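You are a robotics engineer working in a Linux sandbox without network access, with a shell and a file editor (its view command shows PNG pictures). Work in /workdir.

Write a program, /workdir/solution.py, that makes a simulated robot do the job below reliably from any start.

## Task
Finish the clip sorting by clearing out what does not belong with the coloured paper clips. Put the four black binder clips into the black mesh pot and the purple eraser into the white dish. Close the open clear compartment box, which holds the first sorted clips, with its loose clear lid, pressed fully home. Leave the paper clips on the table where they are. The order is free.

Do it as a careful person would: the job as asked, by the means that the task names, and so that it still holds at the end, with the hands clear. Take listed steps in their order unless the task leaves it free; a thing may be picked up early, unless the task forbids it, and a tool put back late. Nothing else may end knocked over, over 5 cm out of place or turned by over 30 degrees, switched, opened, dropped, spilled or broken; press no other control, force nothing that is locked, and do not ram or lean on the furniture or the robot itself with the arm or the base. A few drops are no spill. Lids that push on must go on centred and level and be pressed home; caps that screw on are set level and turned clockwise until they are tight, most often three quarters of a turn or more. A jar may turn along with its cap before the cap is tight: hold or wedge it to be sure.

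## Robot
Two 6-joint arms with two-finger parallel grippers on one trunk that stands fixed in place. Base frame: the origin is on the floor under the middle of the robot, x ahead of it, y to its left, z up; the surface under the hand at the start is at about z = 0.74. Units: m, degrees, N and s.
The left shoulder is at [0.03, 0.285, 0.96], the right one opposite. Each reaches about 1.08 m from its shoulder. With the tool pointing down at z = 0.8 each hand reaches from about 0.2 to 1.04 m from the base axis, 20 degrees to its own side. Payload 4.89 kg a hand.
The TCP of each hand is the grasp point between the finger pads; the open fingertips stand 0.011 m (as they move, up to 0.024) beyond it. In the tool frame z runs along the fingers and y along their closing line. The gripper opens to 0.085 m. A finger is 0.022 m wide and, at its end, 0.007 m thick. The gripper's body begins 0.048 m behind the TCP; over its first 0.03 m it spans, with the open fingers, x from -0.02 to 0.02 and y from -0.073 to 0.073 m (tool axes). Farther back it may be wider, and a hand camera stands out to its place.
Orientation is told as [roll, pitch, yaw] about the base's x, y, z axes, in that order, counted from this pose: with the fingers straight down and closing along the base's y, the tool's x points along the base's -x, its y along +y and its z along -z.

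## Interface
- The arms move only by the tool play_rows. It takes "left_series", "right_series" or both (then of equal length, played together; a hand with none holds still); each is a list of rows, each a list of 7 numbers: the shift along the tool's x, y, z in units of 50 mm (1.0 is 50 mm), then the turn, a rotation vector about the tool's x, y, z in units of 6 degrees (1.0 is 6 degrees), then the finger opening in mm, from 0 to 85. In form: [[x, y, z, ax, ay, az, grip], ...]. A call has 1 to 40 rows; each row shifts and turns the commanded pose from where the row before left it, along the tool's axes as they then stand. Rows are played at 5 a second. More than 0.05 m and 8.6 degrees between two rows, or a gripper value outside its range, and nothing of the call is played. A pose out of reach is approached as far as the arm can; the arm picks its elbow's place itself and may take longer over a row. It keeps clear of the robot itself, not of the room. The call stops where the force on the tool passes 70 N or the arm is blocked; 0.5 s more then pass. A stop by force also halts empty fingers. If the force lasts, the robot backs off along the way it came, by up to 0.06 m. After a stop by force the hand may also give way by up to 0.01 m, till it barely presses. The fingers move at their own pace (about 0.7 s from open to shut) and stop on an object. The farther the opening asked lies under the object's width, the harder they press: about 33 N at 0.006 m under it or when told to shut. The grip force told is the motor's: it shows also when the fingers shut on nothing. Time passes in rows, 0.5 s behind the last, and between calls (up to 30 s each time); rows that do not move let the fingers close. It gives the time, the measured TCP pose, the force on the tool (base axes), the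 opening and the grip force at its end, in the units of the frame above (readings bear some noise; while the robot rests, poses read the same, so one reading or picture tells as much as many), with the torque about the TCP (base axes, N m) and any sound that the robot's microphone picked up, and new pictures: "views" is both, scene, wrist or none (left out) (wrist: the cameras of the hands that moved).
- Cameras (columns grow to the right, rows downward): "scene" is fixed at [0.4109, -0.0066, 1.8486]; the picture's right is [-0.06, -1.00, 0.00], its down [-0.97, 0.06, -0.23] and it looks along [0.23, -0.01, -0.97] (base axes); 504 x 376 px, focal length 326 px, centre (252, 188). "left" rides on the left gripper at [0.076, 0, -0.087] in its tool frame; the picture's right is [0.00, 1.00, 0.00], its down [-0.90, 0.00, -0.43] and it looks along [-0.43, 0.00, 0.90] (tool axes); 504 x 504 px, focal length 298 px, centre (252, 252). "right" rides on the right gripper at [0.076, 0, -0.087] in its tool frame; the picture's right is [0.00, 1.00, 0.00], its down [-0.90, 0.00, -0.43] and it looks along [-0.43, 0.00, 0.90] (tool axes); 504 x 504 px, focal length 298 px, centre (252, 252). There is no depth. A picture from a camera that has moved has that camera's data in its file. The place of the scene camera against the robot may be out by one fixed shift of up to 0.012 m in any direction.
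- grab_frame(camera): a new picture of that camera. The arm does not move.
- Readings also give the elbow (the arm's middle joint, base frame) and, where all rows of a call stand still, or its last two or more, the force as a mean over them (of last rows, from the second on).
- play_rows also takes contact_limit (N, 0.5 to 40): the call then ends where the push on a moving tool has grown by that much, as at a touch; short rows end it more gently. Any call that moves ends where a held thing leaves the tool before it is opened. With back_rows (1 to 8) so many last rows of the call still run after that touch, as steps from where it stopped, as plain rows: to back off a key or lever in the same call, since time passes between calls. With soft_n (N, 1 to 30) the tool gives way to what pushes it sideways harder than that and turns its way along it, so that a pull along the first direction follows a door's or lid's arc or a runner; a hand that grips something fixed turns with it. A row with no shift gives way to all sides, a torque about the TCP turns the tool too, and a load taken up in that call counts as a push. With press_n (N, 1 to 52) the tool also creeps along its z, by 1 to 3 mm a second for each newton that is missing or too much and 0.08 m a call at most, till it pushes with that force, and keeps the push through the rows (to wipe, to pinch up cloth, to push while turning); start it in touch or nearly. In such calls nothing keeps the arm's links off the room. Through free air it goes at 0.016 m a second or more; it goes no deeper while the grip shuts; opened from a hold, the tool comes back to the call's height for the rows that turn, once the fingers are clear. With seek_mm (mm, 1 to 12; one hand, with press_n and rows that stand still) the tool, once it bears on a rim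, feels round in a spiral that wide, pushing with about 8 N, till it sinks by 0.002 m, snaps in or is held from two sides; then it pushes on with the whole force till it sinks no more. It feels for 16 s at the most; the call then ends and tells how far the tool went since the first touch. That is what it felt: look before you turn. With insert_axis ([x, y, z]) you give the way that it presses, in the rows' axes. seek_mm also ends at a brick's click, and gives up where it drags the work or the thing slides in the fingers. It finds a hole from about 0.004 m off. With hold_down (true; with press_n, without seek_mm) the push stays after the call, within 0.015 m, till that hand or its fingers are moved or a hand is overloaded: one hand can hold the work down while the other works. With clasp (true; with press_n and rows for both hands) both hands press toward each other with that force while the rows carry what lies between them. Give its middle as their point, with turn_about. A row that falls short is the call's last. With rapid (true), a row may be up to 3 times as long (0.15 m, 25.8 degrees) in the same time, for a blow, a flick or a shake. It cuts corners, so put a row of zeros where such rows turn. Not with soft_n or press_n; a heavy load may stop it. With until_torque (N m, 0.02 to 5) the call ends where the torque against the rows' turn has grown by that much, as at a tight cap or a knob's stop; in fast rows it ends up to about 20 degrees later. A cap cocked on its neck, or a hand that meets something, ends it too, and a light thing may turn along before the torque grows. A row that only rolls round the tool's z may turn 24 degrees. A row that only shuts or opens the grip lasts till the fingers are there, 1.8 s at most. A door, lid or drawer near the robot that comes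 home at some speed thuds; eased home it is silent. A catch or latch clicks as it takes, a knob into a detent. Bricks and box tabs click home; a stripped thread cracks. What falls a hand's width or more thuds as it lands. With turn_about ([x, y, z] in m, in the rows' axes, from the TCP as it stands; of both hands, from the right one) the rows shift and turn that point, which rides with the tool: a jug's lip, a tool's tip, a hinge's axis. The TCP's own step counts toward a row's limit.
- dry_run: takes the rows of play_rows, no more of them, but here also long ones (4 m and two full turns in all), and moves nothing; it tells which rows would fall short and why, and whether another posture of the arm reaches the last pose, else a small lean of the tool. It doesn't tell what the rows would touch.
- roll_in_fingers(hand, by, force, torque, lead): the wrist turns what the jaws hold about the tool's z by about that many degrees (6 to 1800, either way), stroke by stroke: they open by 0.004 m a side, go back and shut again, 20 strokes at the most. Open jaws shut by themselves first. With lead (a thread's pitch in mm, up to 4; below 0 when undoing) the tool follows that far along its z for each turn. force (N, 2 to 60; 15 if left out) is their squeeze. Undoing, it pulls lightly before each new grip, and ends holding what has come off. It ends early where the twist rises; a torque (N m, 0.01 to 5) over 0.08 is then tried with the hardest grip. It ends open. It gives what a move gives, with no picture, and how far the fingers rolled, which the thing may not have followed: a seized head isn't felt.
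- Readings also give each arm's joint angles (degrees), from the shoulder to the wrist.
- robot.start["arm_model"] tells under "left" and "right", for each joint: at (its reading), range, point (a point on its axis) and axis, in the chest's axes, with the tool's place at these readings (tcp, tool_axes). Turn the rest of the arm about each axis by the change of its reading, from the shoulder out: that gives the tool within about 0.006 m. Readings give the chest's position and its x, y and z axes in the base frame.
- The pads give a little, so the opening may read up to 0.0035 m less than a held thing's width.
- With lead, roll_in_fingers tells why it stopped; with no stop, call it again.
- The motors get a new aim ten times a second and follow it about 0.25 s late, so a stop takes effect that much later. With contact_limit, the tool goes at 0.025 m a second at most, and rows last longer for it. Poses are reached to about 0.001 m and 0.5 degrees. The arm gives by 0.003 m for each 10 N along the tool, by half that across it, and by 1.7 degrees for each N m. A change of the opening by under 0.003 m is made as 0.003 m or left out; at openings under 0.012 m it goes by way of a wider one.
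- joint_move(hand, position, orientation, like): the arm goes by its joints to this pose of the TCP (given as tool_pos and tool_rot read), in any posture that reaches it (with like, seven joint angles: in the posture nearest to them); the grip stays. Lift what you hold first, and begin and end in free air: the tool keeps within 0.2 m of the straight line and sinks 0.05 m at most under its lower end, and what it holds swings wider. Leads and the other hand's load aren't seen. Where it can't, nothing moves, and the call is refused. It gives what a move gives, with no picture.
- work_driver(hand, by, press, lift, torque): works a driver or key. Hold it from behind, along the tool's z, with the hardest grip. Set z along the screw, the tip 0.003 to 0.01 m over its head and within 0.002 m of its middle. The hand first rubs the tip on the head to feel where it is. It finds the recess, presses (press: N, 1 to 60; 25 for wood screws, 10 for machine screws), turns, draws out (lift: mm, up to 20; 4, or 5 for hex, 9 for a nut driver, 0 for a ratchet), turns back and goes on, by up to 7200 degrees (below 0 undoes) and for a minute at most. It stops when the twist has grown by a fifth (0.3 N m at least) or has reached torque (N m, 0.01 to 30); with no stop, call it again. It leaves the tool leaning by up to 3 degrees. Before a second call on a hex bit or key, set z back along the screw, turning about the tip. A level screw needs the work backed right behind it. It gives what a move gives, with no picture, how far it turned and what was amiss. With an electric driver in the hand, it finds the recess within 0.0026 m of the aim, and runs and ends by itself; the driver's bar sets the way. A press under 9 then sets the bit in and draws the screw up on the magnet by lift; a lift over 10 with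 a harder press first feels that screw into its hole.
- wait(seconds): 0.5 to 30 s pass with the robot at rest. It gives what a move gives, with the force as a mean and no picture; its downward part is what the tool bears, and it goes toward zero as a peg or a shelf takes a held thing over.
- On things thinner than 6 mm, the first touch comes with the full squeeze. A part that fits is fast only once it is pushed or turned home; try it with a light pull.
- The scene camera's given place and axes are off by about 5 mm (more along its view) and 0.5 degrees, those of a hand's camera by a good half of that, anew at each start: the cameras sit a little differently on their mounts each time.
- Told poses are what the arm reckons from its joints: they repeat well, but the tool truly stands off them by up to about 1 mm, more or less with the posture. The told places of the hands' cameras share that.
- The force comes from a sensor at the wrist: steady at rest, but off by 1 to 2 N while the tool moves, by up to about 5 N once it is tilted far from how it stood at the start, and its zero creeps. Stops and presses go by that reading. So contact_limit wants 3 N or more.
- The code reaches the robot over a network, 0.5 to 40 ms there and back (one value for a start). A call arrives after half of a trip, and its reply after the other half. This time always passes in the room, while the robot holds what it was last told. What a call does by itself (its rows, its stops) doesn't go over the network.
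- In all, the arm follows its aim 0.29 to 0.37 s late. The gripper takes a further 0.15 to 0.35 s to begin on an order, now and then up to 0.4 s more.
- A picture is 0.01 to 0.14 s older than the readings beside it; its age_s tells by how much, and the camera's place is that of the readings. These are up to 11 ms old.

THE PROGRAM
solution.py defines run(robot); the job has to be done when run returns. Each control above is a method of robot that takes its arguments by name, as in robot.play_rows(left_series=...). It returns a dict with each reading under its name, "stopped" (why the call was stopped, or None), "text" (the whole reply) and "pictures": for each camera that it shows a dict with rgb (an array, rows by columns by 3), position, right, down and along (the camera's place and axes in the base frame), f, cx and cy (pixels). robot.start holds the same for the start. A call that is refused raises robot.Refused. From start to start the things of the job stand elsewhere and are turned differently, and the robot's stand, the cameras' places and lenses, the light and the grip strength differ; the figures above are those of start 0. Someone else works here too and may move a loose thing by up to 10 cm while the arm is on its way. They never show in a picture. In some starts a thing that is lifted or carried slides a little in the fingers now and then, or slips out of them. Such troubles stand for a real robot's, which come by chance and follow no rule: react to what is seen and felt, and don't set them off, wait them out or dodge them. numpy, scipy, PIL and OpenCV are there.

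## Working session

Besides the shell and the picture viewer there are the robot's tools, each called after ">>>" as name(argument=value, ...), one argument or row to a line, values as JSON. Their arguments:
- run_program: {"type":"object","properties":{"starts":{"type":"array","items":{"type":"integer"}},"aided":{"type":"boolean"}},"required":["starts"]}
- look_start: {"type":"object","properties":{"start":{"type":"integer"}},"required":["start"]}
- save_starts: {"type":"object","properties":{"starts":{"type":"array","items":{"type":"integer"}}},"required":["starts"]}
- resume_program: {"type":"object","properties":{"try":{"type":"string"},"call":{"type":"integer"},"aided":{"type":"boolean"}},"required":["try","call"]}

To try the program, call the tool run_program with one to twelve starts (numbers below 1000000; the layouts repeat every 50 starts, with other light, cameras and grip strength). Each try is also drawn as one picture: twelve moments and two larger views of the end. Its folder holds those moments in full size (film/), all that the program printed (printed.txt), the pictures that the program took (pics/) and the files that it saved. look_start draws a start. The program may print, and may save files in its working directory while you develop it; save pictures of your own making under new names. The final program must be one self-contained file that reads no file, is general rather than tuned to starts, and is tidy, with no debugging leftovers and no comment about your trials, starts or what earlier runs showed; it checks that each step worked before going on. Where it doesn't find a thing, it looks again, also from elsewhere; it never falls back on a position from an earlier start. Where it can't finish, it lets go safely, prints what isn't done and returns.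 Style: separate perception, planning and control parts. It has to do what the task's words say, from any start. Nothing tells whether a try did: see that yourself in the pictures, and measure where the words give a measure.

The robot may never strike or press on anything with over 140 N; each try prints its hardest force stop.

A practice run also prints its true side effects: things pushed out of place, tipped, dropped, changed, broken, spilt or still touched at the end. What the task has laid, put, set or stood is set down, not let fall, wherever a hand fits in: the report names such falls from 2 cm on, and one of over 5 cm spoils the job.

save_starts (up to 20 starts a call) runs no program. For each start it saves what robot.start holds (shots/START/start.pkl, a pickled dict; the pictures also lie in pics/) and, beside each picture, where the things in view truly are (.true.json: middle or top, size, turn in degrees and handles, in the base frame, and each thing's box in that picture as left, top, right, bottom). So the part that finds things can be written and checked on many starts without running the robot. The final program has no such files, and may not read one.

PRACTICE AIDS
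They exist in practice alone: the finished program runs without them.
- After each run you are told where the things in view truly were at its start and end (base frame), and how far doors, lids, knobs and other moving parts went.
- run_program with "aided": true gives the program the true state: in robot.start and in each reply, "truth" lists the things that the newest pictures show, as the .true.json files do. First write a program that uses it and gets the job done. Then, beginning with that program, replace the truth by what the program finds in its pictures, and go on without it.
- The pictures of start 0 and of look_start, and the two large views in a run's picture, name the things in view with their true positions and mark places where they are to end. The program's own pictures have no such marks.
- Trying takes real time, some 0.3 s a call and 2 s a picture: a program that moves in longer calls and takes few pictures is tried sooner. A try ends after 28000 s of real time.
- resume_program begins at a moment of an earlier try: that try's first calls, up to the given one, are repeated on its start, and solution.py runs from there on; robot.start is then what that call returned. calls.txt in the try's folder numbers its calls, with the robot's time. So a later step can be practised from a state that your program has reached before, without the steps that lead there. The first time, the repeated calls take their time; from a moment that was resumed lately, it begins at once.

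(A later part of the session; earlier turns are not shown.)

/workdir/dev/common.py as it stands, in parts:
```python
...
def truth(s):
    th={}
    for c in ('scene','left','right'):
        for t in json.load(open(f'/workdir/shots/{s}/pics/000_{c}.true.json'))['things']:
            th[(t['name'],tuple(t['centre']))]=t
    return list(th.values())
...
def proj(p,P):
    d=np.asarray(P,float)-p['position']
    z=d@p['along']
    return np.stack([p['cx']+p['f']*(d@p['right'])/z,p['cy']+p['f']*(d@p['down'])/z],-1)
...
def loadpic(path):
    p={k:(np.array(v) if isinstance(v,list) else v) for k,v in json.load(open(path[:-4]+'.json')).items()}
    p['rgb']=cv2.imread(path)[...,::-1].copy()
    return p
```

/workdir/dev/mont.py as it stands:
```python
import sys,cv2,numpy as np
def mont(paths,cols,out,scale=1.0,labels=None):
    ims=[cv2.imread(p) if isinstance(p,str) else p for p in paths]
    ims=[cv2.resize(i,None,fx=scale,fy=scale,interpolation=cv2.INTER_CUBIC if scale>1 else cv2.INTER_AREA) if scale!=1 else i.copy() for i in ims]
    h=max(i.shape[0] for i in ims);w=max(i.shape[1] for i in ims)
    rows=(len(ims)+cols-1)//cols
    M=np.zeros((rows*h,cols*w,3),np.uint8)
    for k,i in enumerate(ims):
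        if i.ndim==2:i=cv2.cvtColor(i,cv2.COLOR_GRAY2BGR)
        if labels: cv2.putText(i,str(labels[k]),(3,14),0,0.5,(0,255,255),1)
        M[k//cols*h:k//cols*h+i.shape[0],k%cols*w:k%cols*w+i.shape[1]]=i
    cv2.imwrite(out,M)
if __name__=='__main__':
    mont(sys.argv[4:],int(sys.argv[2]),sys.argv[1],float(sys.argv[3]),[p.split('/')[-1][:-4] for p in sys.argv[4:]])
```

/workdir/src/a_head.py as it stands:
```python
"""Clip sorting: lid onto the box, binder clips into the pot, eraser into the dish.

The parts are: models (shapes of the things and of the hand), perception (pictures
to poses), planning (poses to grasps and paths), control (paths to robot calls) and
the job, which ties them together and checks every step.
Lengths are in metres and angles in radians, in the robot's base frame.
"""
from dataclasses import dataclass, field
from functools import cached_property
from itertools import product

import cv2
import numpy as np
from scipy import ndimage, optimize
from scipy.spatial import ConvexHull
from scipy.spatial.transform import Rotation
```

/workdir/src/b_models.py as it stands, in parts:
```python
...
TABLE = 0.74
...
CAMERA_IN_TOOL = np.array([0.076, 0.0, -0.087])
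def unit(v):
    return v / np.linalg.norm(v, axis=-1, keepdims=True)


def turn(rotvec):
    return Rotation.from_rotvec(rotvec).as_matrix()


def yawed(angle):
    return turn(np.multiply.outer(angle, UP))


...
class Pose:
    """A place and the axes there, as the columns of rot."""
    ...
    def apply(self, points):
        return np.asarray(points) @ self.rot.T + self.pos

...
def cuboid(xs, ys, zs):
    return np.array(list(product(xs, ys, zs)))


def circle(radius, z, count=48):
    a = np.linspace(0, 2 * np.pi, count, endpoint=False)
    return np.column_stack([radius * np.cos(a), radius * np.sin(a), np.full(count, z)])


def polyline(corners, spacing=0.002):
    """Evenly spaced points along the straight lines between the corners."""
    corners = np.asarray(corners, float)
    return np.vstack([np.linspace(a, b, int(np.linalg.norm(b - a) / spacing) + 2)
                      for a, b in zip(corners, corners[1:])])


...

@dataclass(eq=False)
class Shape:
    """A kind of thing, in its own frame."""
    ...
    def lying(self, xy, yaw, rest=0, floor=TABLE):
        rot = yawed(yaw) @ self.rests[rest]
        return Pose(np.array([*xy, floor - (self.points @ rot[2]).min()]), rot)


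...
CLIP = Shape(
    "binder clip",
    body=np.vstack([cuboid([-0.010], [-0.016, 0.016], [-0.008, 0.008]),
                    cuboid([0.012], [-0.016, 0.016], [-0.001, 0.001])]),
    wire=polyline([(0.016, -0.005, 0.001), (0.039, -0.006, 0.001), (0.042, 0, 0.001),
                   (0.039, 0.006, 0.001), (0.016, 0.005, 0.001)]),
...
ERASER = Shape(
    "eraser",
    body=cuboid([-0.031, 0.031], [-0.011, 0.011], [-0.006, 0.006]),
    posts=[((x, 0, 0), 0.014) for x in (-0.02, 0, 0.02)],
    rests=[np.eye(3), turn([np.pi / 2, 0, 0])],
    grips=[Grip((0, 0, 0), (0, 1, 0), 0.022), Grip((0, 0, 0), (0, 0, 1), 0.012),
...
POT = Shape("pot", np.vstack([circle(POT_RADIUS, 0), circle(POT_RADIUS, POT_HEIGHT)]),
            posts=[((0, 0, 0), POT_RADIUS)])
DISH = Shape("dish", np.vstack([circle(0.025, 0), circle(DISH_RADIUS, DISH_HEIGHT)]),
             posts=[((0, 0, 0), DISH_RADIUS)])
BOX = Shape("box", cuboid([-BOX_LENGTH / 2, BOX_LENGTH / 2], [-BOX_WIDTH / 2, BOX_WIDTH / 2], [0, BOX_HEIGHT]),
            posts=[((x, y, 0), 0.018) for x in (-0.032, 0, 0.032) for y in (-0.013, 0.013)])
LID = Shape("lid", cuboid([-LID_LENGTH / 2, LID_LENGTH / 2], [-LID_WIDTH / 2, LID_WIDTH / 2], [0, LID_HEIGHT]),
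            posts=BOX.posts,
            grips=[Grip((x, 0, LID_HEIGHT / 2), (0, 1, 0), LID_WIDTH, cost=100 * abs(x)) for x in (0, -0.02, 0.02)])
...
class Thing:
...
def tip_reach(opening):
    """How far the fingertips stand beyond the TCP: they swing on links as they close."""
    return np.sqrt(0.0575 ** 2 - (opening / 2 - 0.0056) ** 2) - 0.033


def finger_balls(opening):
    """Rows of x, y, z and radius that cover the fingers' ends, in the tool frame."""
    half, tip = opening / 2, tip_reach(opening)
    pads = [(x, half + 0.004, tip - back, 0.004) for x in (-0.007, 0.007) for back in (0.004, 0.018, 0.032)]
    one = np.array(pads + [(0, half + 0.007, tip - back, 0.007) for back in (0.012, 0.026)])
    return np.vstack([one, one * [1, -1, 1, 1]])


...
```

View /workdir/view/h.png

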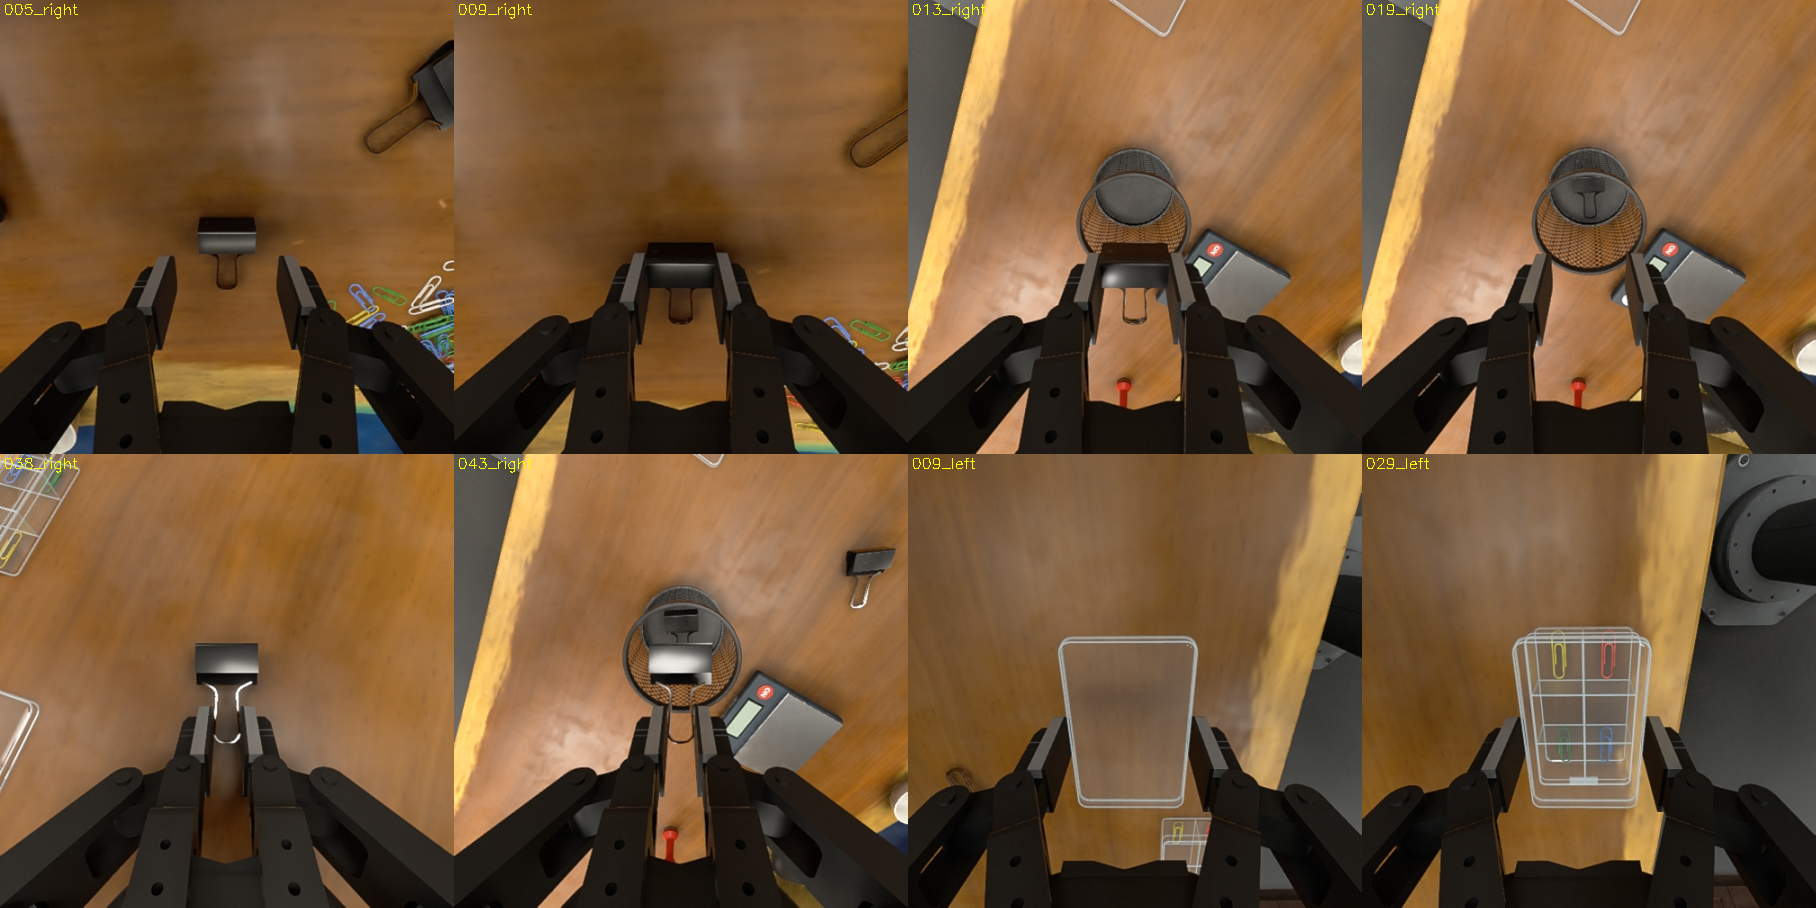

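```bash
cd /workdir; cat > dev/t3.py <<'E'
import sys,glob; sys.path.insert(0,'dev')
from common import *
from mont import mont
exec(open('src/a_head.py').read()+open('src/b_models.py').read())
def hand_blocks(opening):
    half, tip = opening / 2, tip_reach(opening)
    pad = cuboid([-0.0115, 0.0115], [half-0.0005, half + 0.009], [tip - 0.04, tip+0.0005])
    links = np.vstack([cuboid([-0.0145, 0.0145], [half + 0.006, half + 0.014], [tip - 0.022]),
                       cuboid([-0.02, 0.02], [half, half + 0.027], [tip - 0.042]),
                       cuboid([-0.02, 0.02], [0.005, 0.064 + half / 4], [-0.08])])
    palm = cuboid([-0.03, 0.03], [-0.04, 0.04], [-0.078, -0.074])
    return [pad, pad * [1, -1, 1], links, links * [1, -1, 1], palm]
cam=dict(position=CAMERA_IN_TOOL,right=np.array([0,1.,0]),down=unit(np.array([-0.9,0,-0.432])),along=unit(np.array([-0.432,0,0.9])),cx=252,cy=252)
ims=[]
for f,w in [('007_start0/pics/005_right',0.05),('007_start0/pics/013_right',0.032),('007_start0/pics/038_right',0.0143),('005_start0/pics/009_left',0.059),('008_start3/pics/007_left',0.085),('008_start7/pics/026_right',0.085)]:
    p=loadpic('runs/'+f+'.png');cam['f']=p['f'];im=(np.sqrt(p['rgb'][...,::-1]/255)*255).astype(np.uint8).copy()
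    for b in hand_blocks(w):
        cv2.polylines(im,[cv2.convexHull(proj(cam,b).astype(np.int32))],True,(0,255,0))
    ims.append(im[230:])
mont(ims,3,'view/h.png',1.2)
E
python3 dev/t3.py
```

```text
(no output)
```

View /workdir/view/h.png

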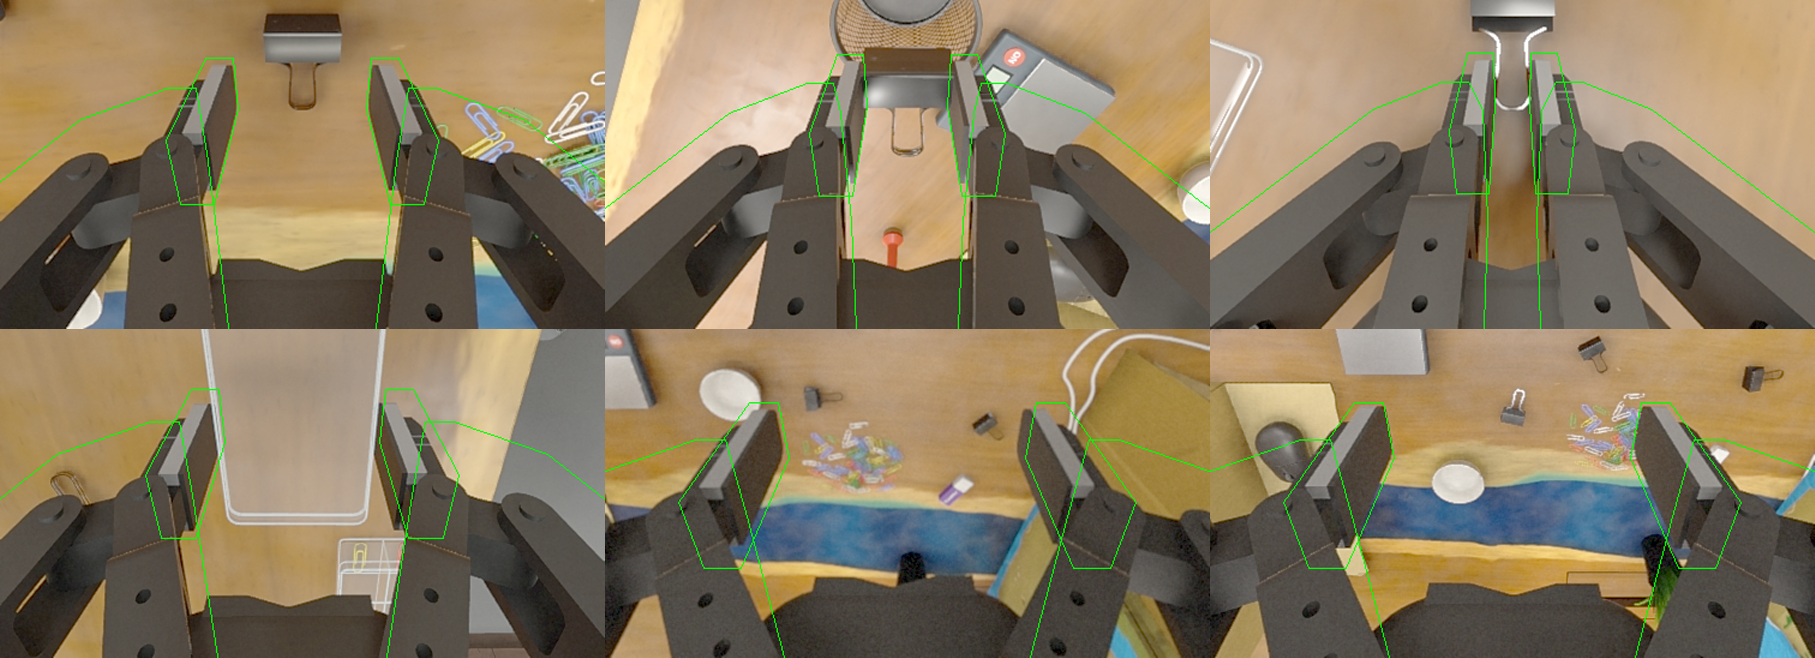

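```bash
cd /workdir; python3 - <<'E'
s=open('src/b_models.py').read()
s=s.replace('''def finger_balls(opening):''','''def hand_blocks(opening):
    """Corners of convex blocks that make up what the hand's camera sees of the hand."""
    half, tip = opening / 2, tip_reach(opening)
    pad = cuboid([-0.0115, 0.0115], [half, half + 0.0095], [tip - 0.04, tip + 0.0005])
    links = np.vstack([cuboid([-0.015, 0.015], [half + 0.005, half + 0.012], [tip - 0.036]),
                       cuboid([-0.015, 0.015], [half + 0.028], [tip - 0.045]),
                       cuboid([-0.02, 0.02], [0.006, 0.064 + half / 4], [-0.066])])
    palm = cuboid([0, 0.025], [-0.045, 0.045], [-0.075, -0.054])
    return [pad, pad * [1, -1, 1], links, links * [1, -1, 1], palm]


def finger_balls(opening):''')
open('src/b_models.py','w').write(s)
t=open('dev/t3.py').read()
a=t.index('def hand_blocks');b=t.index('cam=dict')
open('dev/t3.py','w').write(t[:a]+t[b:])
E
python3 dev/t3.py
cat > src/c1_view.py <<'E'
# ==================================================================== perception

CELL = 0.002                                # size of a pixel in maps of the table
MAP_CORNER, MAP_SIZE = np.array([0.1, -0.8]), (600, 800)
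MAP_POINTS = np.dstack([*(MAP_CORNER[:, None, None] + CELL * np.indices(MAP_SIZE)), np.full(MAP_SIZE, TABLE)])


def blur(image, sigma):
    return cv2.GaussianBlur(np.float32(image), (0, 0), sigma)


def sample(image, uv):
    """Values of an image between its pixels; zero outside it."""
    return ndimage.map_coordinates(image, [uv[..., 1], uv[..., 0]], order=1, output=np.float32)


def disc(radius):
    return cv2.getStructuringElement(cv2.MORPH_ELLIPSE, (2 * round(radius) + 1,) * 2)


@dataclass
class Camera:
    """A pinhole camera; its axes are the picture's right, its down and the line of sight."""
    pose: Pose
    focal: float
    centre: np.ndarray

    def project(self, points):
        local = (points - self.pose.pos) @ self.pose.rot
        return self.centre + self.focal * local[..., :2] / np.maximum(local[..., 2:], 1e-3)

    def on_plane(self, uv, height):
        ray = ((uv - self.centre) / self.focal) @ self.pose.rot[:, :2].T + self.pose.rot[:, 2]
        return self.pose.pos + ray * (height - self.pose.pos[2]) / np.minimum(ray[..., 2:], -0.05)

    def scale(self, point):
        """Pixels to the metre at a point."""
        return self.focal / max((point - self.pose.pos) @ self.pose.rot[:, 2], 0.03)

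    def remounted(self, error):
        """The camera as it truly sits, given the shift and turn of its mount."""
        return Camera(self.pose @ Pose(error[:3], turn(error[3:])), self.focal, self.centre)


class View:
    """A picture from a hand's camera."""

    def __init__(self, picture, tool, opening):
        axes = np.column_stack([picture["right"], picture["down"], picture["along"]])
        self.told = Camera(Pose(np.array(picture["position"]), Rotation.from_matrix(axes).as_matrix()),
                           picture["f"], np.array([picture["cx"], picture["cy"]]) - 0.5)
        self.camera, self.tool, self.opening = self.told, tool, opening
        self.rgb = np.asarray(picture["rgb"], np.uint8)

    def corrected(self, mount_error):
        self.camera = self.told.remounted(mount_error)
        self.__dict__.pop("clear", None)
        return self

    def silhouette(self, points):
        mask = np.zeros(self.rgb.shape[:2], np.uint8)
        return cv2.fillConvexPoly(mask, cv2.convexHull(np.int32(self.camera.project(points).round())), 1) > 0

    @cached_property
    def clear(self):
        """1 where the hand itself is not in the way."""
        hand = np.any([self.silhouette(self.tool.apply(block)) for block in hand_blocks(self.opening)], axis=0)
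        return np.float32(~ndimage.binary_dilation(hand, iterations=2))

    def from_above(self, image):
        """An image laid out on the table's plane."""
        return cv2.remap(image, np.float32(self.camera.project(MAP_POINTS)), None, cv2.INTER_LINEAR)

    def grain(self, sigma):
        """The table's texture at one scale, seen from above, and where it is in sight."""
        seen = self.from_above(cv2.erode(self.clear, disc(4), borderValue=0))
        shade = seen * self.from_above(np.log(np.float32(self.rgb[..., :2]).mean(2) + 10))
        fine, coarse = (blur(shade, s) / (blur(seen, s) + 1e-4) for s in (sigma, 3 * sigma))
        return np.tanh((fine - coarse) / 0.02) * seen, seen


def likeness(first, second, sigma):
    """Local correlation of two views' grain."""
    (a, a_seen), (b, b_seen) = first, second
    both = a_seen * b_seen
    power = np.sqrt(blur(a * a * both, sigma) * blur(b * b * both, sigma)) + 0.01
    return both * (blur(both, sigma) > 0.6) * blur(a * b * both, sigma) / power


def mount_error(views):
    """How a camera sits off its told place: the error that makes its views of the table agree."""
    spread = np.array([0.003] * 3 + [0.005] * 3)
    error = np.zeros(6)
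    for sigma in (3.5, 2.0, 1.2, 0.9):
        grains = [view.corrected(error).grain(sigma) for view in views]
        pairs = []
        for (a, first), (b, second) in combinations(zip(views, grains), 2):
            weight = likeness(first, second, 4 + 3 * sigma)[::4, ::4] - 0.2
            pairs.append((a, b, first[0], second[0], MAP_POINTS[::4, ::4][weight > 0], weight[weight > 0]))

        def read(view, grain, points, trial):
            uv = view.told.remounted(trial).project(points)
            return sample(grain, ((view.camera.on_plane(uv, TABLE)[:, :2] - MAP_CORNER) / CELL)[:, ::-1])

        def misfit(trial):
            return np.concatenate([weight * (read(a, first, points, trial) - read(b, second, points, trial))
                                   for a, b, first, second, points, weight in pairs] + [trial / spread])

        def slopes(trial):
            return np.column_stack([(misfit(trial + d) - misfit(trial - d)) / (2 * d.sum())
                                    for d in np.diag(spread / 5)])

        error = optimize.least_squares(misfit, error, slopes, x_scale=spread, max_nfev=6).x
    return error
E
sed -i 's/from itertools import product/from itertools import combinations, product/' src/a_head.py
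cat > dev/lib.py <<'E'
import sys,glob,time; sys.path.insert(0,'/workdir/dev')
from common import *
from mont import mont
exec(''.join(open(f).read() for f in sorted(glob.glob('/workdir/src/*.py')) if f.split('/')[-1][0] in 'abcd'))
CAM_AXES=Rotation.from_matrix(np.column_stack([[0,1,0],[-0.902,0,-0.432],[-0.432,0,0.902]])).as_matrix()
def view_of(path,opening=0.085):
    p=loadpic(path)
    R=Rotation.from_matrix(np.column_stack([p['right'],p['down'],p['along']])).as_matrix()@CAM_AXES.T
    v=View(p,Pose(p['position']-R@CAMERA_IN_TOOL,R),opening);v.path=path
    return v
def thing_of(t):
    c=np.array(t['centre']);y=np.radians(t.get('yaw',0));n=t['name']
    if n=='binder clip':
        y+=np.pi/2;return Thing(CLIP,CLIP.lying(c[:2]-0.016*np.array([np.cos(y),np.sin(y)]),y))
    sh={'eraser':ERASER,'pen pot':POT,'weighing dish':DISH,'compartment box':BOX,'box lid':LID}.get(n)
    if sh is BOX: c=c+0.003*np.array([np.cos(y),np.sin(y),0])
    return Thing(sh,sh.lying(c[:2],y)) if sh else None
def true_things(s): return [x for x in map(thing_of,truth(s%50)) if x]
def u8(a,k=255): return (np.asarray(a)*k).clip(0,255).astype(np.uint8)
E
cat > dev/t4.py <<'E'
from lib import *
for s in (0,3,6,7,9,12):
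  for side in('left','right'):
    V=[view_of(f) for f in sorted(glob.glob(f'/workdir/runs/008_start{s}/pics/0*_{side}.png'))[1:]]
    t=time.time()
    for sub in ((0,1,2,3),(1,2,4,6)):
        e=mount_error([V[i] for i in sub]);print(s,side,(e[:3]*1000).round(1),np.degrees(e[3:]).round(2),'%.1fs'%(time.time()-t),end=' | ')
    print()
E
cd dev; python3 t4.py
```

```text
0 left [ 4.6  1.7 -2.7] [ 0.2  -0.2   0.18] 4.4s | 0 left [ 3.3  2.4 -2.2] [ 0.17 -0.24  0.44] 8.8s | 
0 right [ 0.8 -2.7 -4.2] [-0.1  -0.26  0.15] 3.7s | 0 right [ 1.6  0.2 -2.6] [-0.05 -0.26  0.2 ] 8.5s | 
3 left [ 0.  -1.8 -6.7] [-0.06 -0.09  0.29] 3.3s | 3 left [ 4.9 -2.5 -6. ] [-0.15 -0.19  0.26] 7.8s | 
3 right [-5.3 -0.6 -4.1] [0.21 0.36 0.  ] 3.5s | 3 right [-3.   1.6 -2.6] [ 0.24  0.24 -0.01] 8.1s | 
6 left [ 0.6 -0.1  5. ] [ 0.02  0.04 -0.01] 3.9s | 6 left [-0.1  0.8  5.9] [0.03 0.12 0.02] 8.7s | 
6 right [-0.9  1.9  2.5] [ 0.04 -0.1   0.07] 3.9s | 6 right [-3.2  1.8  2.7] [0.07 0.03 0.09] 8.6s | 
7 left [ 0.1 -1.  -4. ] [-0.17 -0.02  0.37] 3.9s | 7 left [ 1.9 -0.2 -2.6] [-0.12  0.02  0.23] 8.2s | 
7 right [-0.4 -0.1 -1.7] [-0.05 -0.16 -0.11] 3.6s | 7 right [ 1.4  1.3 -2. ] [ 0.03 -0.18  0.05] 8.5s | 
9 left [ 2.1 -1.2 -6. ] [ 0.2  -0.22  0.19] 3.6s | 9 left [ 2.6 -1.2 -2.8] [-0.03 -0.23  0.48] 8.4s | 
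9 right [ 0.9 -0.4 -4.7] [0.07 0.03 0.17] 3.7s | 9 right [ 2.4 -2.2 -3.2] [-0.03 -0.17  0.09] 8.4s | 
12 left [-2.2 -0.1  3.9] [-0.07  0.19  0.18] 3.8s | 12 left [-3.2 -0.1  3.6] [-0.06  0.25  0.06] 8.3s | 
12 right [ 0.5 -2.1  6.4] [-0.05 -0.05 -0.09] 3.9s | 12 right [ 0.9 -0.2  6.9] [ 0.02 -0.13 -0.01] 9.1s | 
```

View /workdir/view/h.png

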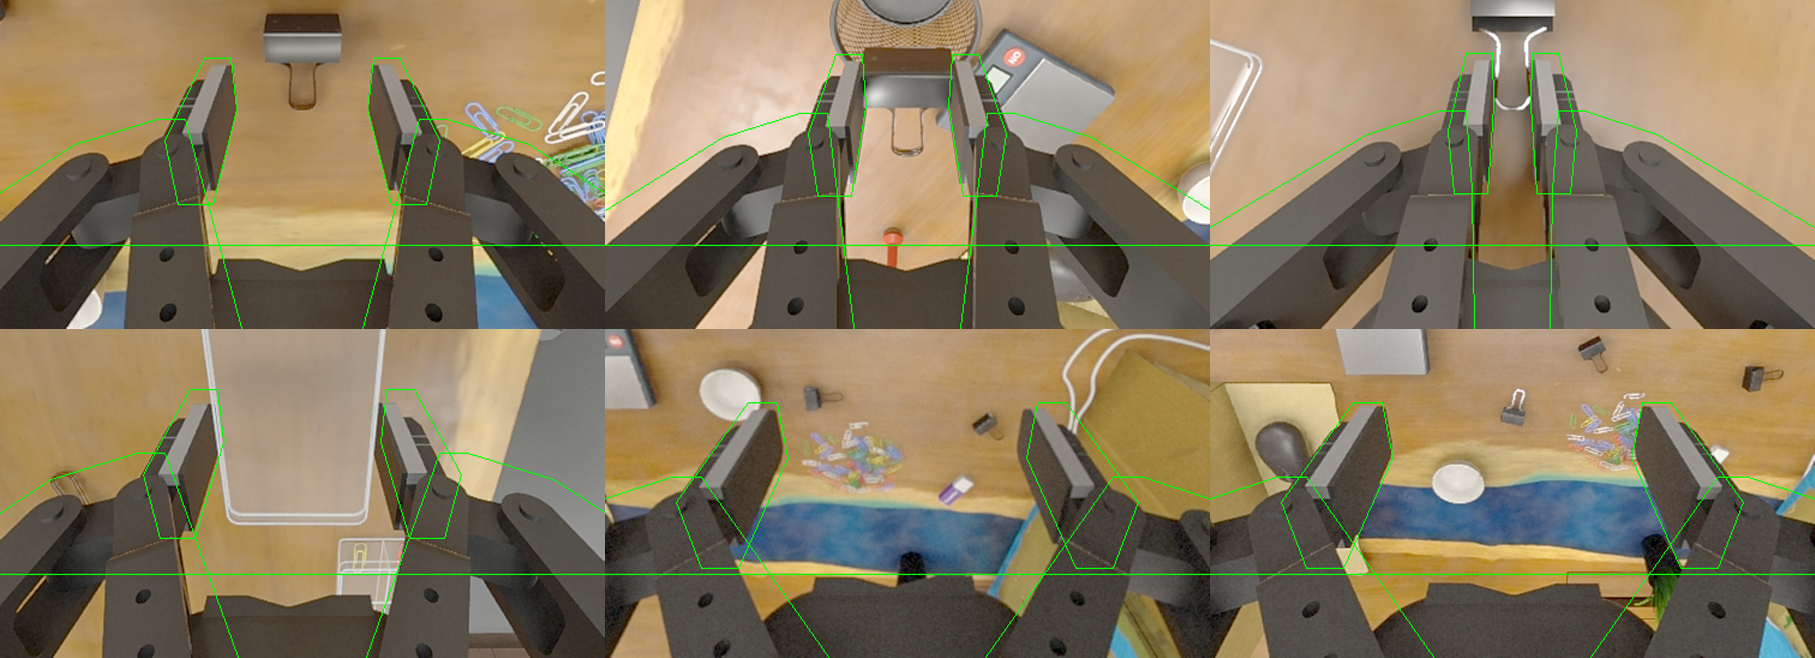

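```bash
cd /workdir; cat > dev/t5.py <<'E'
from lib import *
def crop(f,c,r=0.045,n=360):
    v=view_of('/workdir/runs/'+f+'.png');uv=v.camera.project(np.array(c));k=v.camera.scale(np.array(c))*r
    M=np.array([[2*k/n,0,uv[0]-k],[0,2*k/n,uv[1]-k]])
    return (np.sqrt(cv2.warpAffine(v.rgb,M,(n,n),flags=cv2.INTER_CUBIC|cv2.WARP_INVERSE_MAP)[...,::-1]/255)*255).astype(np.uint8)
T=truth(0)
for t in T:
    if t['name'] in('binder clip','eraser','weighing dish'):print(t['name'],t['centre'],t.get('yaw'),t.get('size'))
ims=[];lab=[]
for r in ('004_start0','005_start0','006_start0','007_start0'):
  for f in sorted(glob.glob(f'/workdir/runs/{r}/pics/*t.png')):
    v=view_of(f)
    for t in T:
        if t['name'] not in('binder clip','eraser','weighing dish'):continue
        c=np.array(t['centre']);uv=v.camera.project(c)
        if v.camera.scale(c)>1500 and 40<uv[0]<464 and 30<uv[1]<330 and len(ims)<20:
            ims.append(crop(f[len('/workdir/runs/'):-4],c));lab.append(r[:3]+f[-14:-4])
mont(ims,5,'/workdir/view/h.png',1,lab)
E
cd dev; python3 t5.py
```

```text
binder clip [0.849, -0.104, 0.748] -92.0 [0.032, 0.053, 0.017]
binder clip [0.769, -0.009, 0.748] -139.0 [0.032, 0.053, 0.017]
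binder clip [0.81, 0.26, 0.748] -178.0 [0.032, 0.053, 0.017]
binder clip [0.662, 0.024, 0.748] -162.0 [0.032, 0.053, 0.017]
eraser [1.001, 0.213, 0.746] -164.0 [0.062, 0.022, 0.012]
weighing dish [0.994, -0.27, 0.752] -13.0 [0.078, 0.076, 0.025]
```

View /workdir/view/h.png

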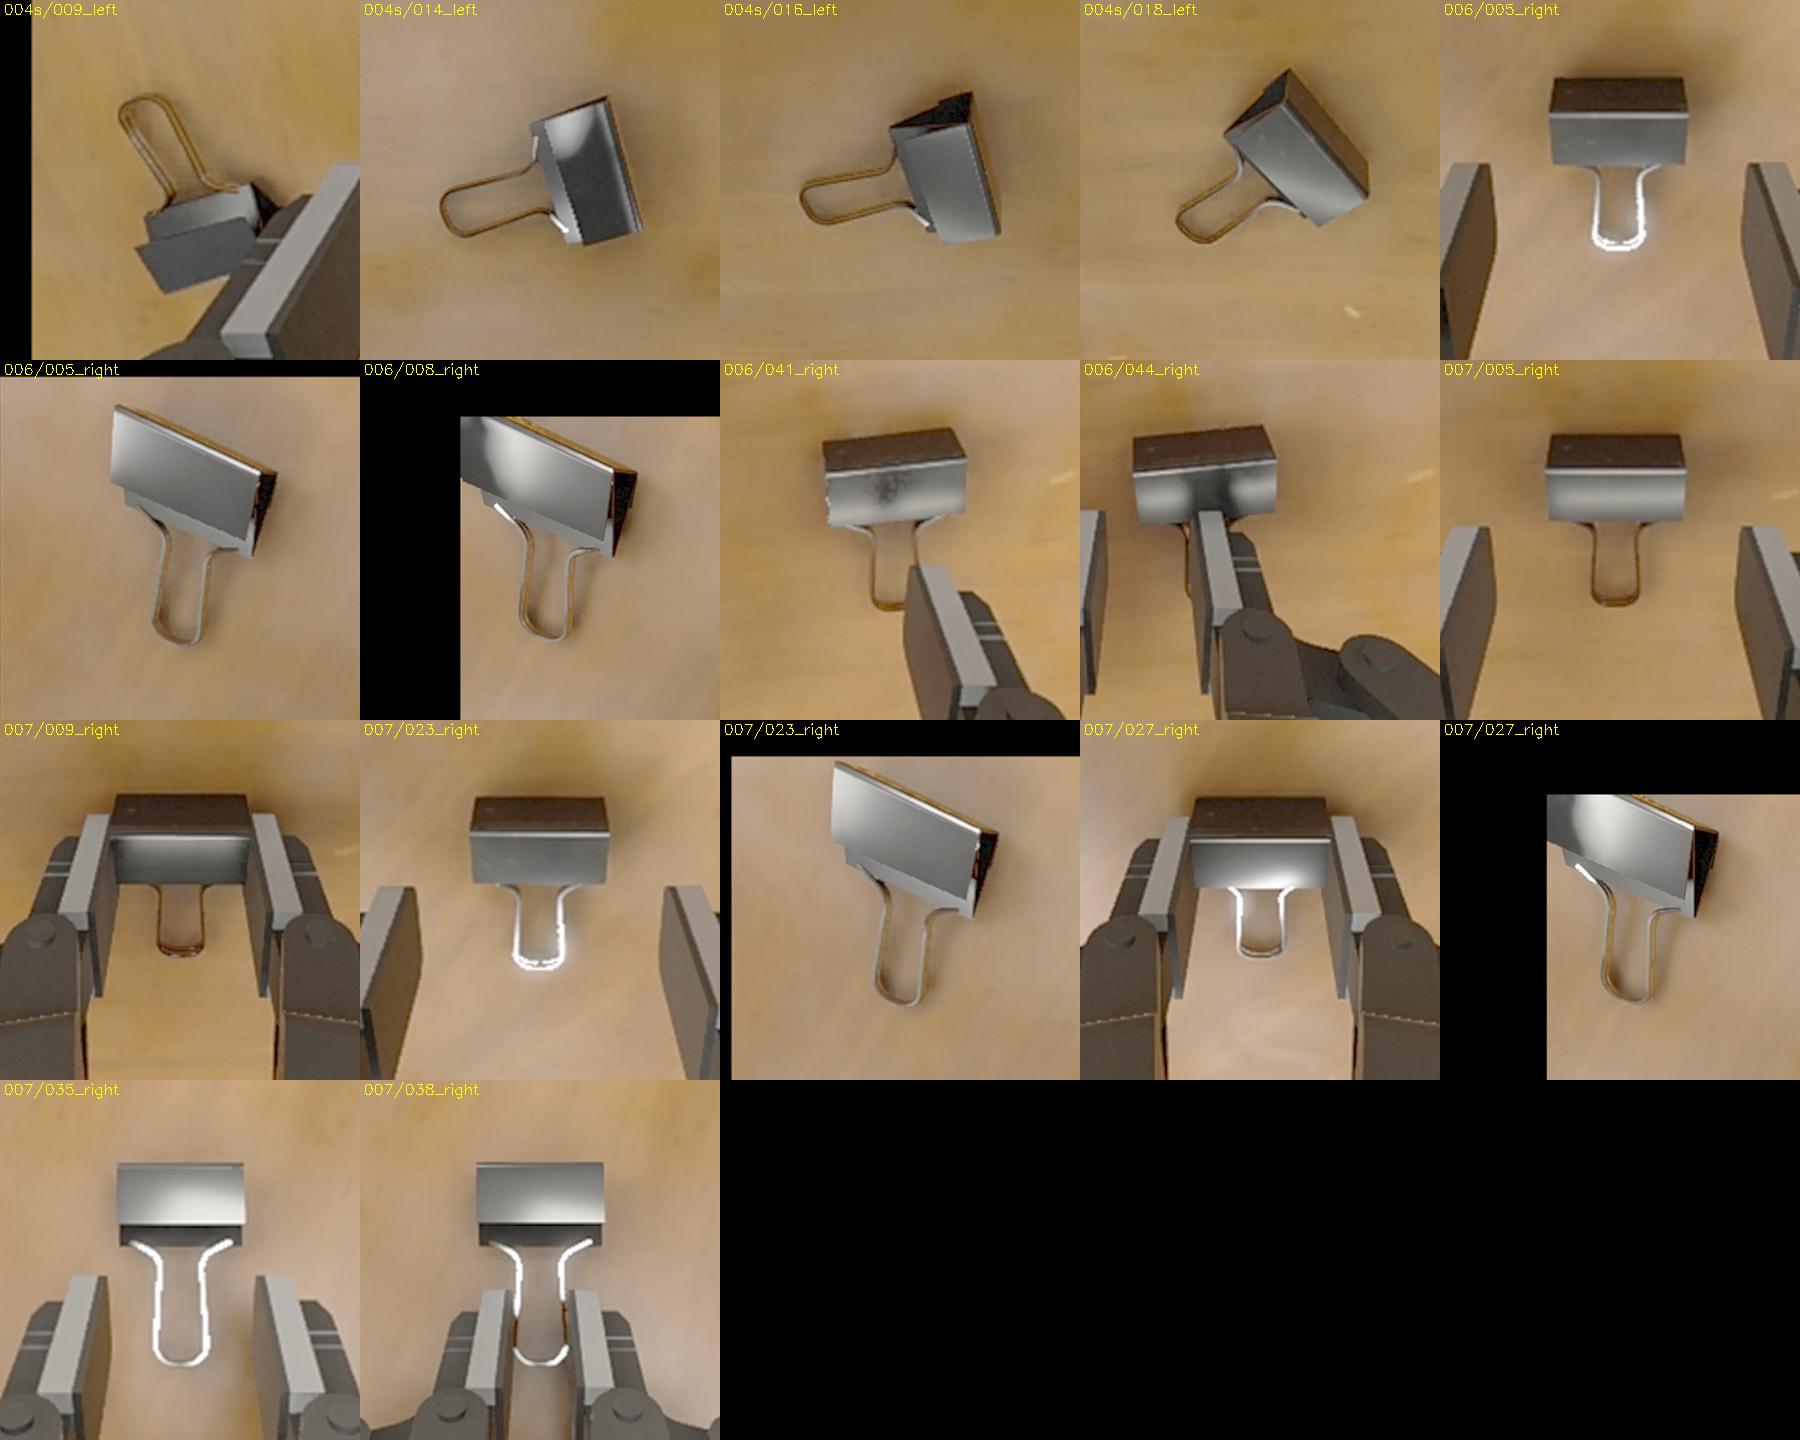

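```bash
cd /workdir; python3 - <<'E'
s=open('src/b_models.py').read()
a=s.index('def polyline');b=s.index('@dataclass(eq=False)\nclass Thing')
new='''def rectangle(length, width, z):
    return cuboid([-length / 2, length / 2], [-width / 2, width / 2], [z])[[0, 1, 3, 2, 0]]


def strokes(*polylines):
    """Start and end points of all the straight pieces of some lines."""
    return np.vstack([np.repeat(np.array(line, float), 2, axis=0)[1:-1] for line in polylines])


@dataclass
class Cue:
    """A part of a thing that shows in pictures: a convex solid by its corners, or thin lines as strokes."""
    evidence: str               # the View's map in which it stands out
    points: np.ndarray
    solid: bool = True
    weight: float = 1.0


@dataclass
class Grip:
    """Where a thing can be pinched, in its own frame."""
    point: tuple
    axis: tuple
    width: float
    cost: float = 0.0


@dataclass(eq=False)
class Shape:
    """A kind of thing, in its own frame."""
    name: str
    cues: list
    least_score: float          # how well the cues must fit for the thing to count as seen
    posts: list                 # (point, radius) of upright cylinders that cover it
    yaws: np.ndarray            # the turns on the table that are worth telling apart
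    rests: list = field(default_factory=lambda: [np.eye(3)])   # the ways it can lie, likeliest first
    grips: list = field(default_factory=list)

    @cached_property
    def points(self):
        return np.unique(np.vstack([cue.points for cue in self.cues]), axis=0)

    def lying(self, xy, yaw, rest=0):
        rot = yawed(yaw) @ self.rests[rest]
        return Pose(np.array([*xy, TABLE - (self.points @ rot[2]).min()]), rot)


POT_RADIUS, POT_INNER_RADIUS, POT_HEIGHT = 0.040, 0.037, 0.098
DISH_RADIUS, DISH_HEIGHT, DISH_FLOOR = 0.0385, 0.025, 0.003
BOX_LENGTH, BOX_WIDTH, BOX_HEIGHT = 0.093, 0.055, 0.021
LID_LENGTH, LID_WIDTH, LID_HEIGHT = 0.097, 0.059, 0.006

CLIP = Shape(
    "binder clip",
    cues=[Cue("colourless", np.vstack([cuboid([-0.010], [-0.016, 0.016], [-0.008, 0.008]),
                                       cuboid([0.012], [-0.016, 0.016], [-0.002, 0.002])])),
          Cue("wiry", strokes([(0.016, -0.005, 0), (0.039, -0.006, 0), (0.042, -0.003, 0), (0.042, 0.003, 0),
                               (0.039, 0.006, 0), (0.016, 0.005, 0)]), solid=False, weight=0.5)],
    least_score=0.4,
    posts=[((0, -0.006, 0), 0.013), ((0, 0.006, 0), 0.013), ((0.033, 0, 0), 0.009)],
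    yaws=np.radians(np.arange(0, 360, 15)),
    rests=[turn([0, 0.14, 0]), turn([0, -np.pi / 2, 0]), turn([np.pi / 2, 0, 0])],
    grips=[Grip((0, 0, 0), (0, 1, 0), 0.032), Grip((0.032, 0, 0), (0, 1, 0), 0.014, cost=4.0),
           Grip((-0.004, 0, 0), (0, 0, 1), 0.016)])
ERASER = Shape(
    "eraser",
    cues=[Cue("purple", cuboid([-0.031, 0.009], [-0.011, 0.011], [-0.006, 0.006]), weight=2.0),
          Cue("purple_or_white", cuboid([-0.031, 0.031], [-0.011, 0.011], [-0.006, 0.006]))],
    least_score=0.4,
    posts=[((x, 0, 0), 0.014) for x in (-0.02, 0, 0.02)],
    yaws=np.radians(np.arange(0, 360, 15)),
    rests=[np.eye(3), turn([np.pi / 2, 0, 0])],
    grips=[Grip((0, 0, 0), (0, 1, 0), 0.022), Grip((0, 0, 0), (0, 0, 1), 0.012),
           Grip((-0.01, 0, 0), (0, 1, 0), 0.022, cost=0.4), Grip((0.01, 0, 0), (0, 1, 0), 0.022, cost=0.4),
           Grip((0, 0, 0), (1, 0, 0), 0.062, cost=1.0)])
POT = Shape(
    "pot",
    cues=[Cue("dark_lines", strokes(circle(POT_RADIUS - 0.0015, POT_HEIGHT - 0.0015, closed=True)), solid=False),
          Cue("shaded", np.vstack([circle(POT_RADIUS - 0.001, 0), circle(POT_RADIUS, POT_HEIGHT)]))],
    least_score=0.3, posts=[((0, 0, 0), POT_RADIUS)], yaws=np.zeros(1))
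DISH = Shape(
    "dish",
    cues=[Cue("white", np.vstack([circle(0.025, 0), circle(DISH_RADIUS, DISH_HEIGHT)]))],
    least_score=0.5, posts=[((0, 0, 0), DISH_RADIUS)], yaws=np.zeros(1))
BOX = Shape(
    "box",
    cues=[Cue("light_lines", strokes(rectangle(BOX_LENGTH - 0.001, BOX_WIDTH - 0.001, BOX_HEIGHT)), solid=False),
          Cue("light_lines", strokes(cuboid([-0.045, 0.045], [0], [BOX_HEIGHT - 0.002]),
                                     *cuboid([-0.015, 0.015], [-0.026, 0.026], [BOX_HEIGHT - 0.002]).reshape(2, 2, 3)),
              solid=False),
          Cue("light_lines", strokes(rectangle(BOX_LENGTH - 0.001, BOX_WIDTH - 0.001, 0)), solid=False, weight=0.5)],
    least_score=0.3,
    posts=[((x, y, 0), 0.018) for x in (-0.032, 0, 0.032) for y in (-0.013, 0.013)],
    yaws=np.radians(np.arange(0, 180, 4)))
LID = Shape(
    "lid",
    cues=[Cue("light_lines", strokes(rectangle(LID_LENGTH - 0.001, LID_WIDTH - 0.001, z)), solid=False)
          for z in (LID_HEIGHT, 0)],
    least_score=0.3, posts=BOX.posts, yaws=BOX.yaws,
    grips=[Grip((x, 0, LID_HEIGHT / 2), (0, 1, 0), LID_WIDTH, cost=100 * abs(x)) for x in (0, -0.02, 0.02)])


'''
s=s[:a]+new+s[b:]
s=s.replace('''def circle(radius, z, count=48):
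    a = np.linspace(0, 2 * np.pi, count, endpoint=False)
    return np.column_stack([radius * np.cos(a), radius * np.sin(a), np.full(count, z)])''','''def circle(radius, z, count=48, closed=False):
    a = np.arange(count + closed) * 2 * np.pi / count
    return np.column_stack([radius * np.cos(a), radius * np.sin(a), np.full(len(a), z)])''')
open('src/b_models.py','w').write(s)
s=open('src/c1_view.py').read()
s=s.replace('''    def from_above(self, image):
        """An image laid out on the table's plane."""
        return cv2.remap(image, np.float32(self.camera.project(MAP_POINTS)), None, cv2.INTER_LINEAR)
''','''    def from_above(self, image, points=MAP_POINTS):
        """An image laid out on a grid of points."""
        return cv2.remap(image, np.float32(self.camera.project(points)), None, cv2.INTER_LINEAR)

    @cached_property
    def pixels_per_mm(self):
        return self.camera.scale(self.camera.on_plane(self.camera.centre, TABLE)) / 1000

    @cached_property
    def tones(self):
        """The lowest and the highest colour channel, each with its usual level on the table nearby."""
        rgb = blur(self.rgb, 0.6)
        low, high = rgb.min(2), rgb.max(2)
        return [(tone, self._surroundings(tone)) for tone in (low, high, high - low)]

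    def _surroundings(self, tone):
        step = max(round(5 * self.pixels_per_mm), 3)
        coarse, clear = tone[step // 2::step, step // 2::step], self.clear[step // 2::step, step // 2::step] > 0
        coarse = np.where(clear, coarse, np.percentile(coarse[clear], 60))
        return cv2.resize(np.float32(cv2.medianBlur(np.uint8(coarse), 31)), tone.shape[::-1])

    def _ridges(self, image, operation):
        return cv2.morphologyEx(image, operation, disc(max(2.5 * self.pixels_per_mm, 2)))

    @cached_property
    def colourless(self):
        chroma, usual = self.tones[2]
        return ramp(chroma / (usual + 5), 0.75, 0.25)

    @cached_property
    def shaded(self):
        high, usual = self.tones[1]
        return np.maximum(self.colourless, ramp(high / (usual + 5), 0.95, 0.6))

    @cached_property
    def white(self):
        low, high = self.tones[0][0], self.tones[1][0]
        return ramp(low / (high + 5), 0.5, 0.75) * ramp(low / (np.median(high[self.clear > 0]) + 5), 0.45, 0.8)

    @cached_property
    def purple(self):
        red, green, blue = np.moveaxis(blur(self.rgb, 0.8), 2, 0)
        return ramp((red - green) / (blue + 20), -0.04, 0.04) * ramp((blue - green) / (blue + 20), 0.05, 0.3)

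    @cached_property
    def purple_or_white(self):
        return np.maximum(self.purple, self.white)

    @cached_property
    def light_lines(self):
        return np.tanh(self._ridges(self.tones[0][0], cv2.MORPH_TOPHAT) / 50)

    @cached_property
    def dark_lines(self):
        high, usual = self.tones[1]
        closed = cv2.morphologyEx(high, cv2.MORPH_CLOSE, disc(max(5 * self.pixels_per_mm, 3)))
        return np.tanh(3 * (closed - high) / (usual + 5))

    @cached_property
    def wiry(self):
        chroma, usual = self.tones[2]
        return np.tanh(4 * self._ridges(chroma, cv2.MORPH_BLACKHAT) / (usual + 5))
''')
s=s.replace('''def disc(radius):''','''def ramp(values, start, end):
    return np.clip((values - start) / (end - start), 0, 1)


def disc(radius):''')
open('src/c1_view.py','w').write(s)
E
cat > dev/t6.py <<'E'
from lib import *
ims=[]
for f,w in [('007_start0/pics/013_right',0.032),('008_start3/pics/007_left',0.085),('008_start7/pics/026_right',0.085),('008_start0/pics/028_right',0.085)]:
    v=view_of('/workdir/runs/'+f+'.png',w)
    ims+=[v.rgb[:400,:,::-1]]+[u8(x*v.clear[...,None])[:400] for x in(np.dstack([v.purple,v.white,v.colourless]),np.dstack([v.wiry,v.light_lines,v.dark_lines]),v.shaded[...,None].repeat(3,2))]
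mont(ims,4,'/workdir/view/h.png',0.95)
E
cd dev; python3 t6.py
```

```text
(no output)
```

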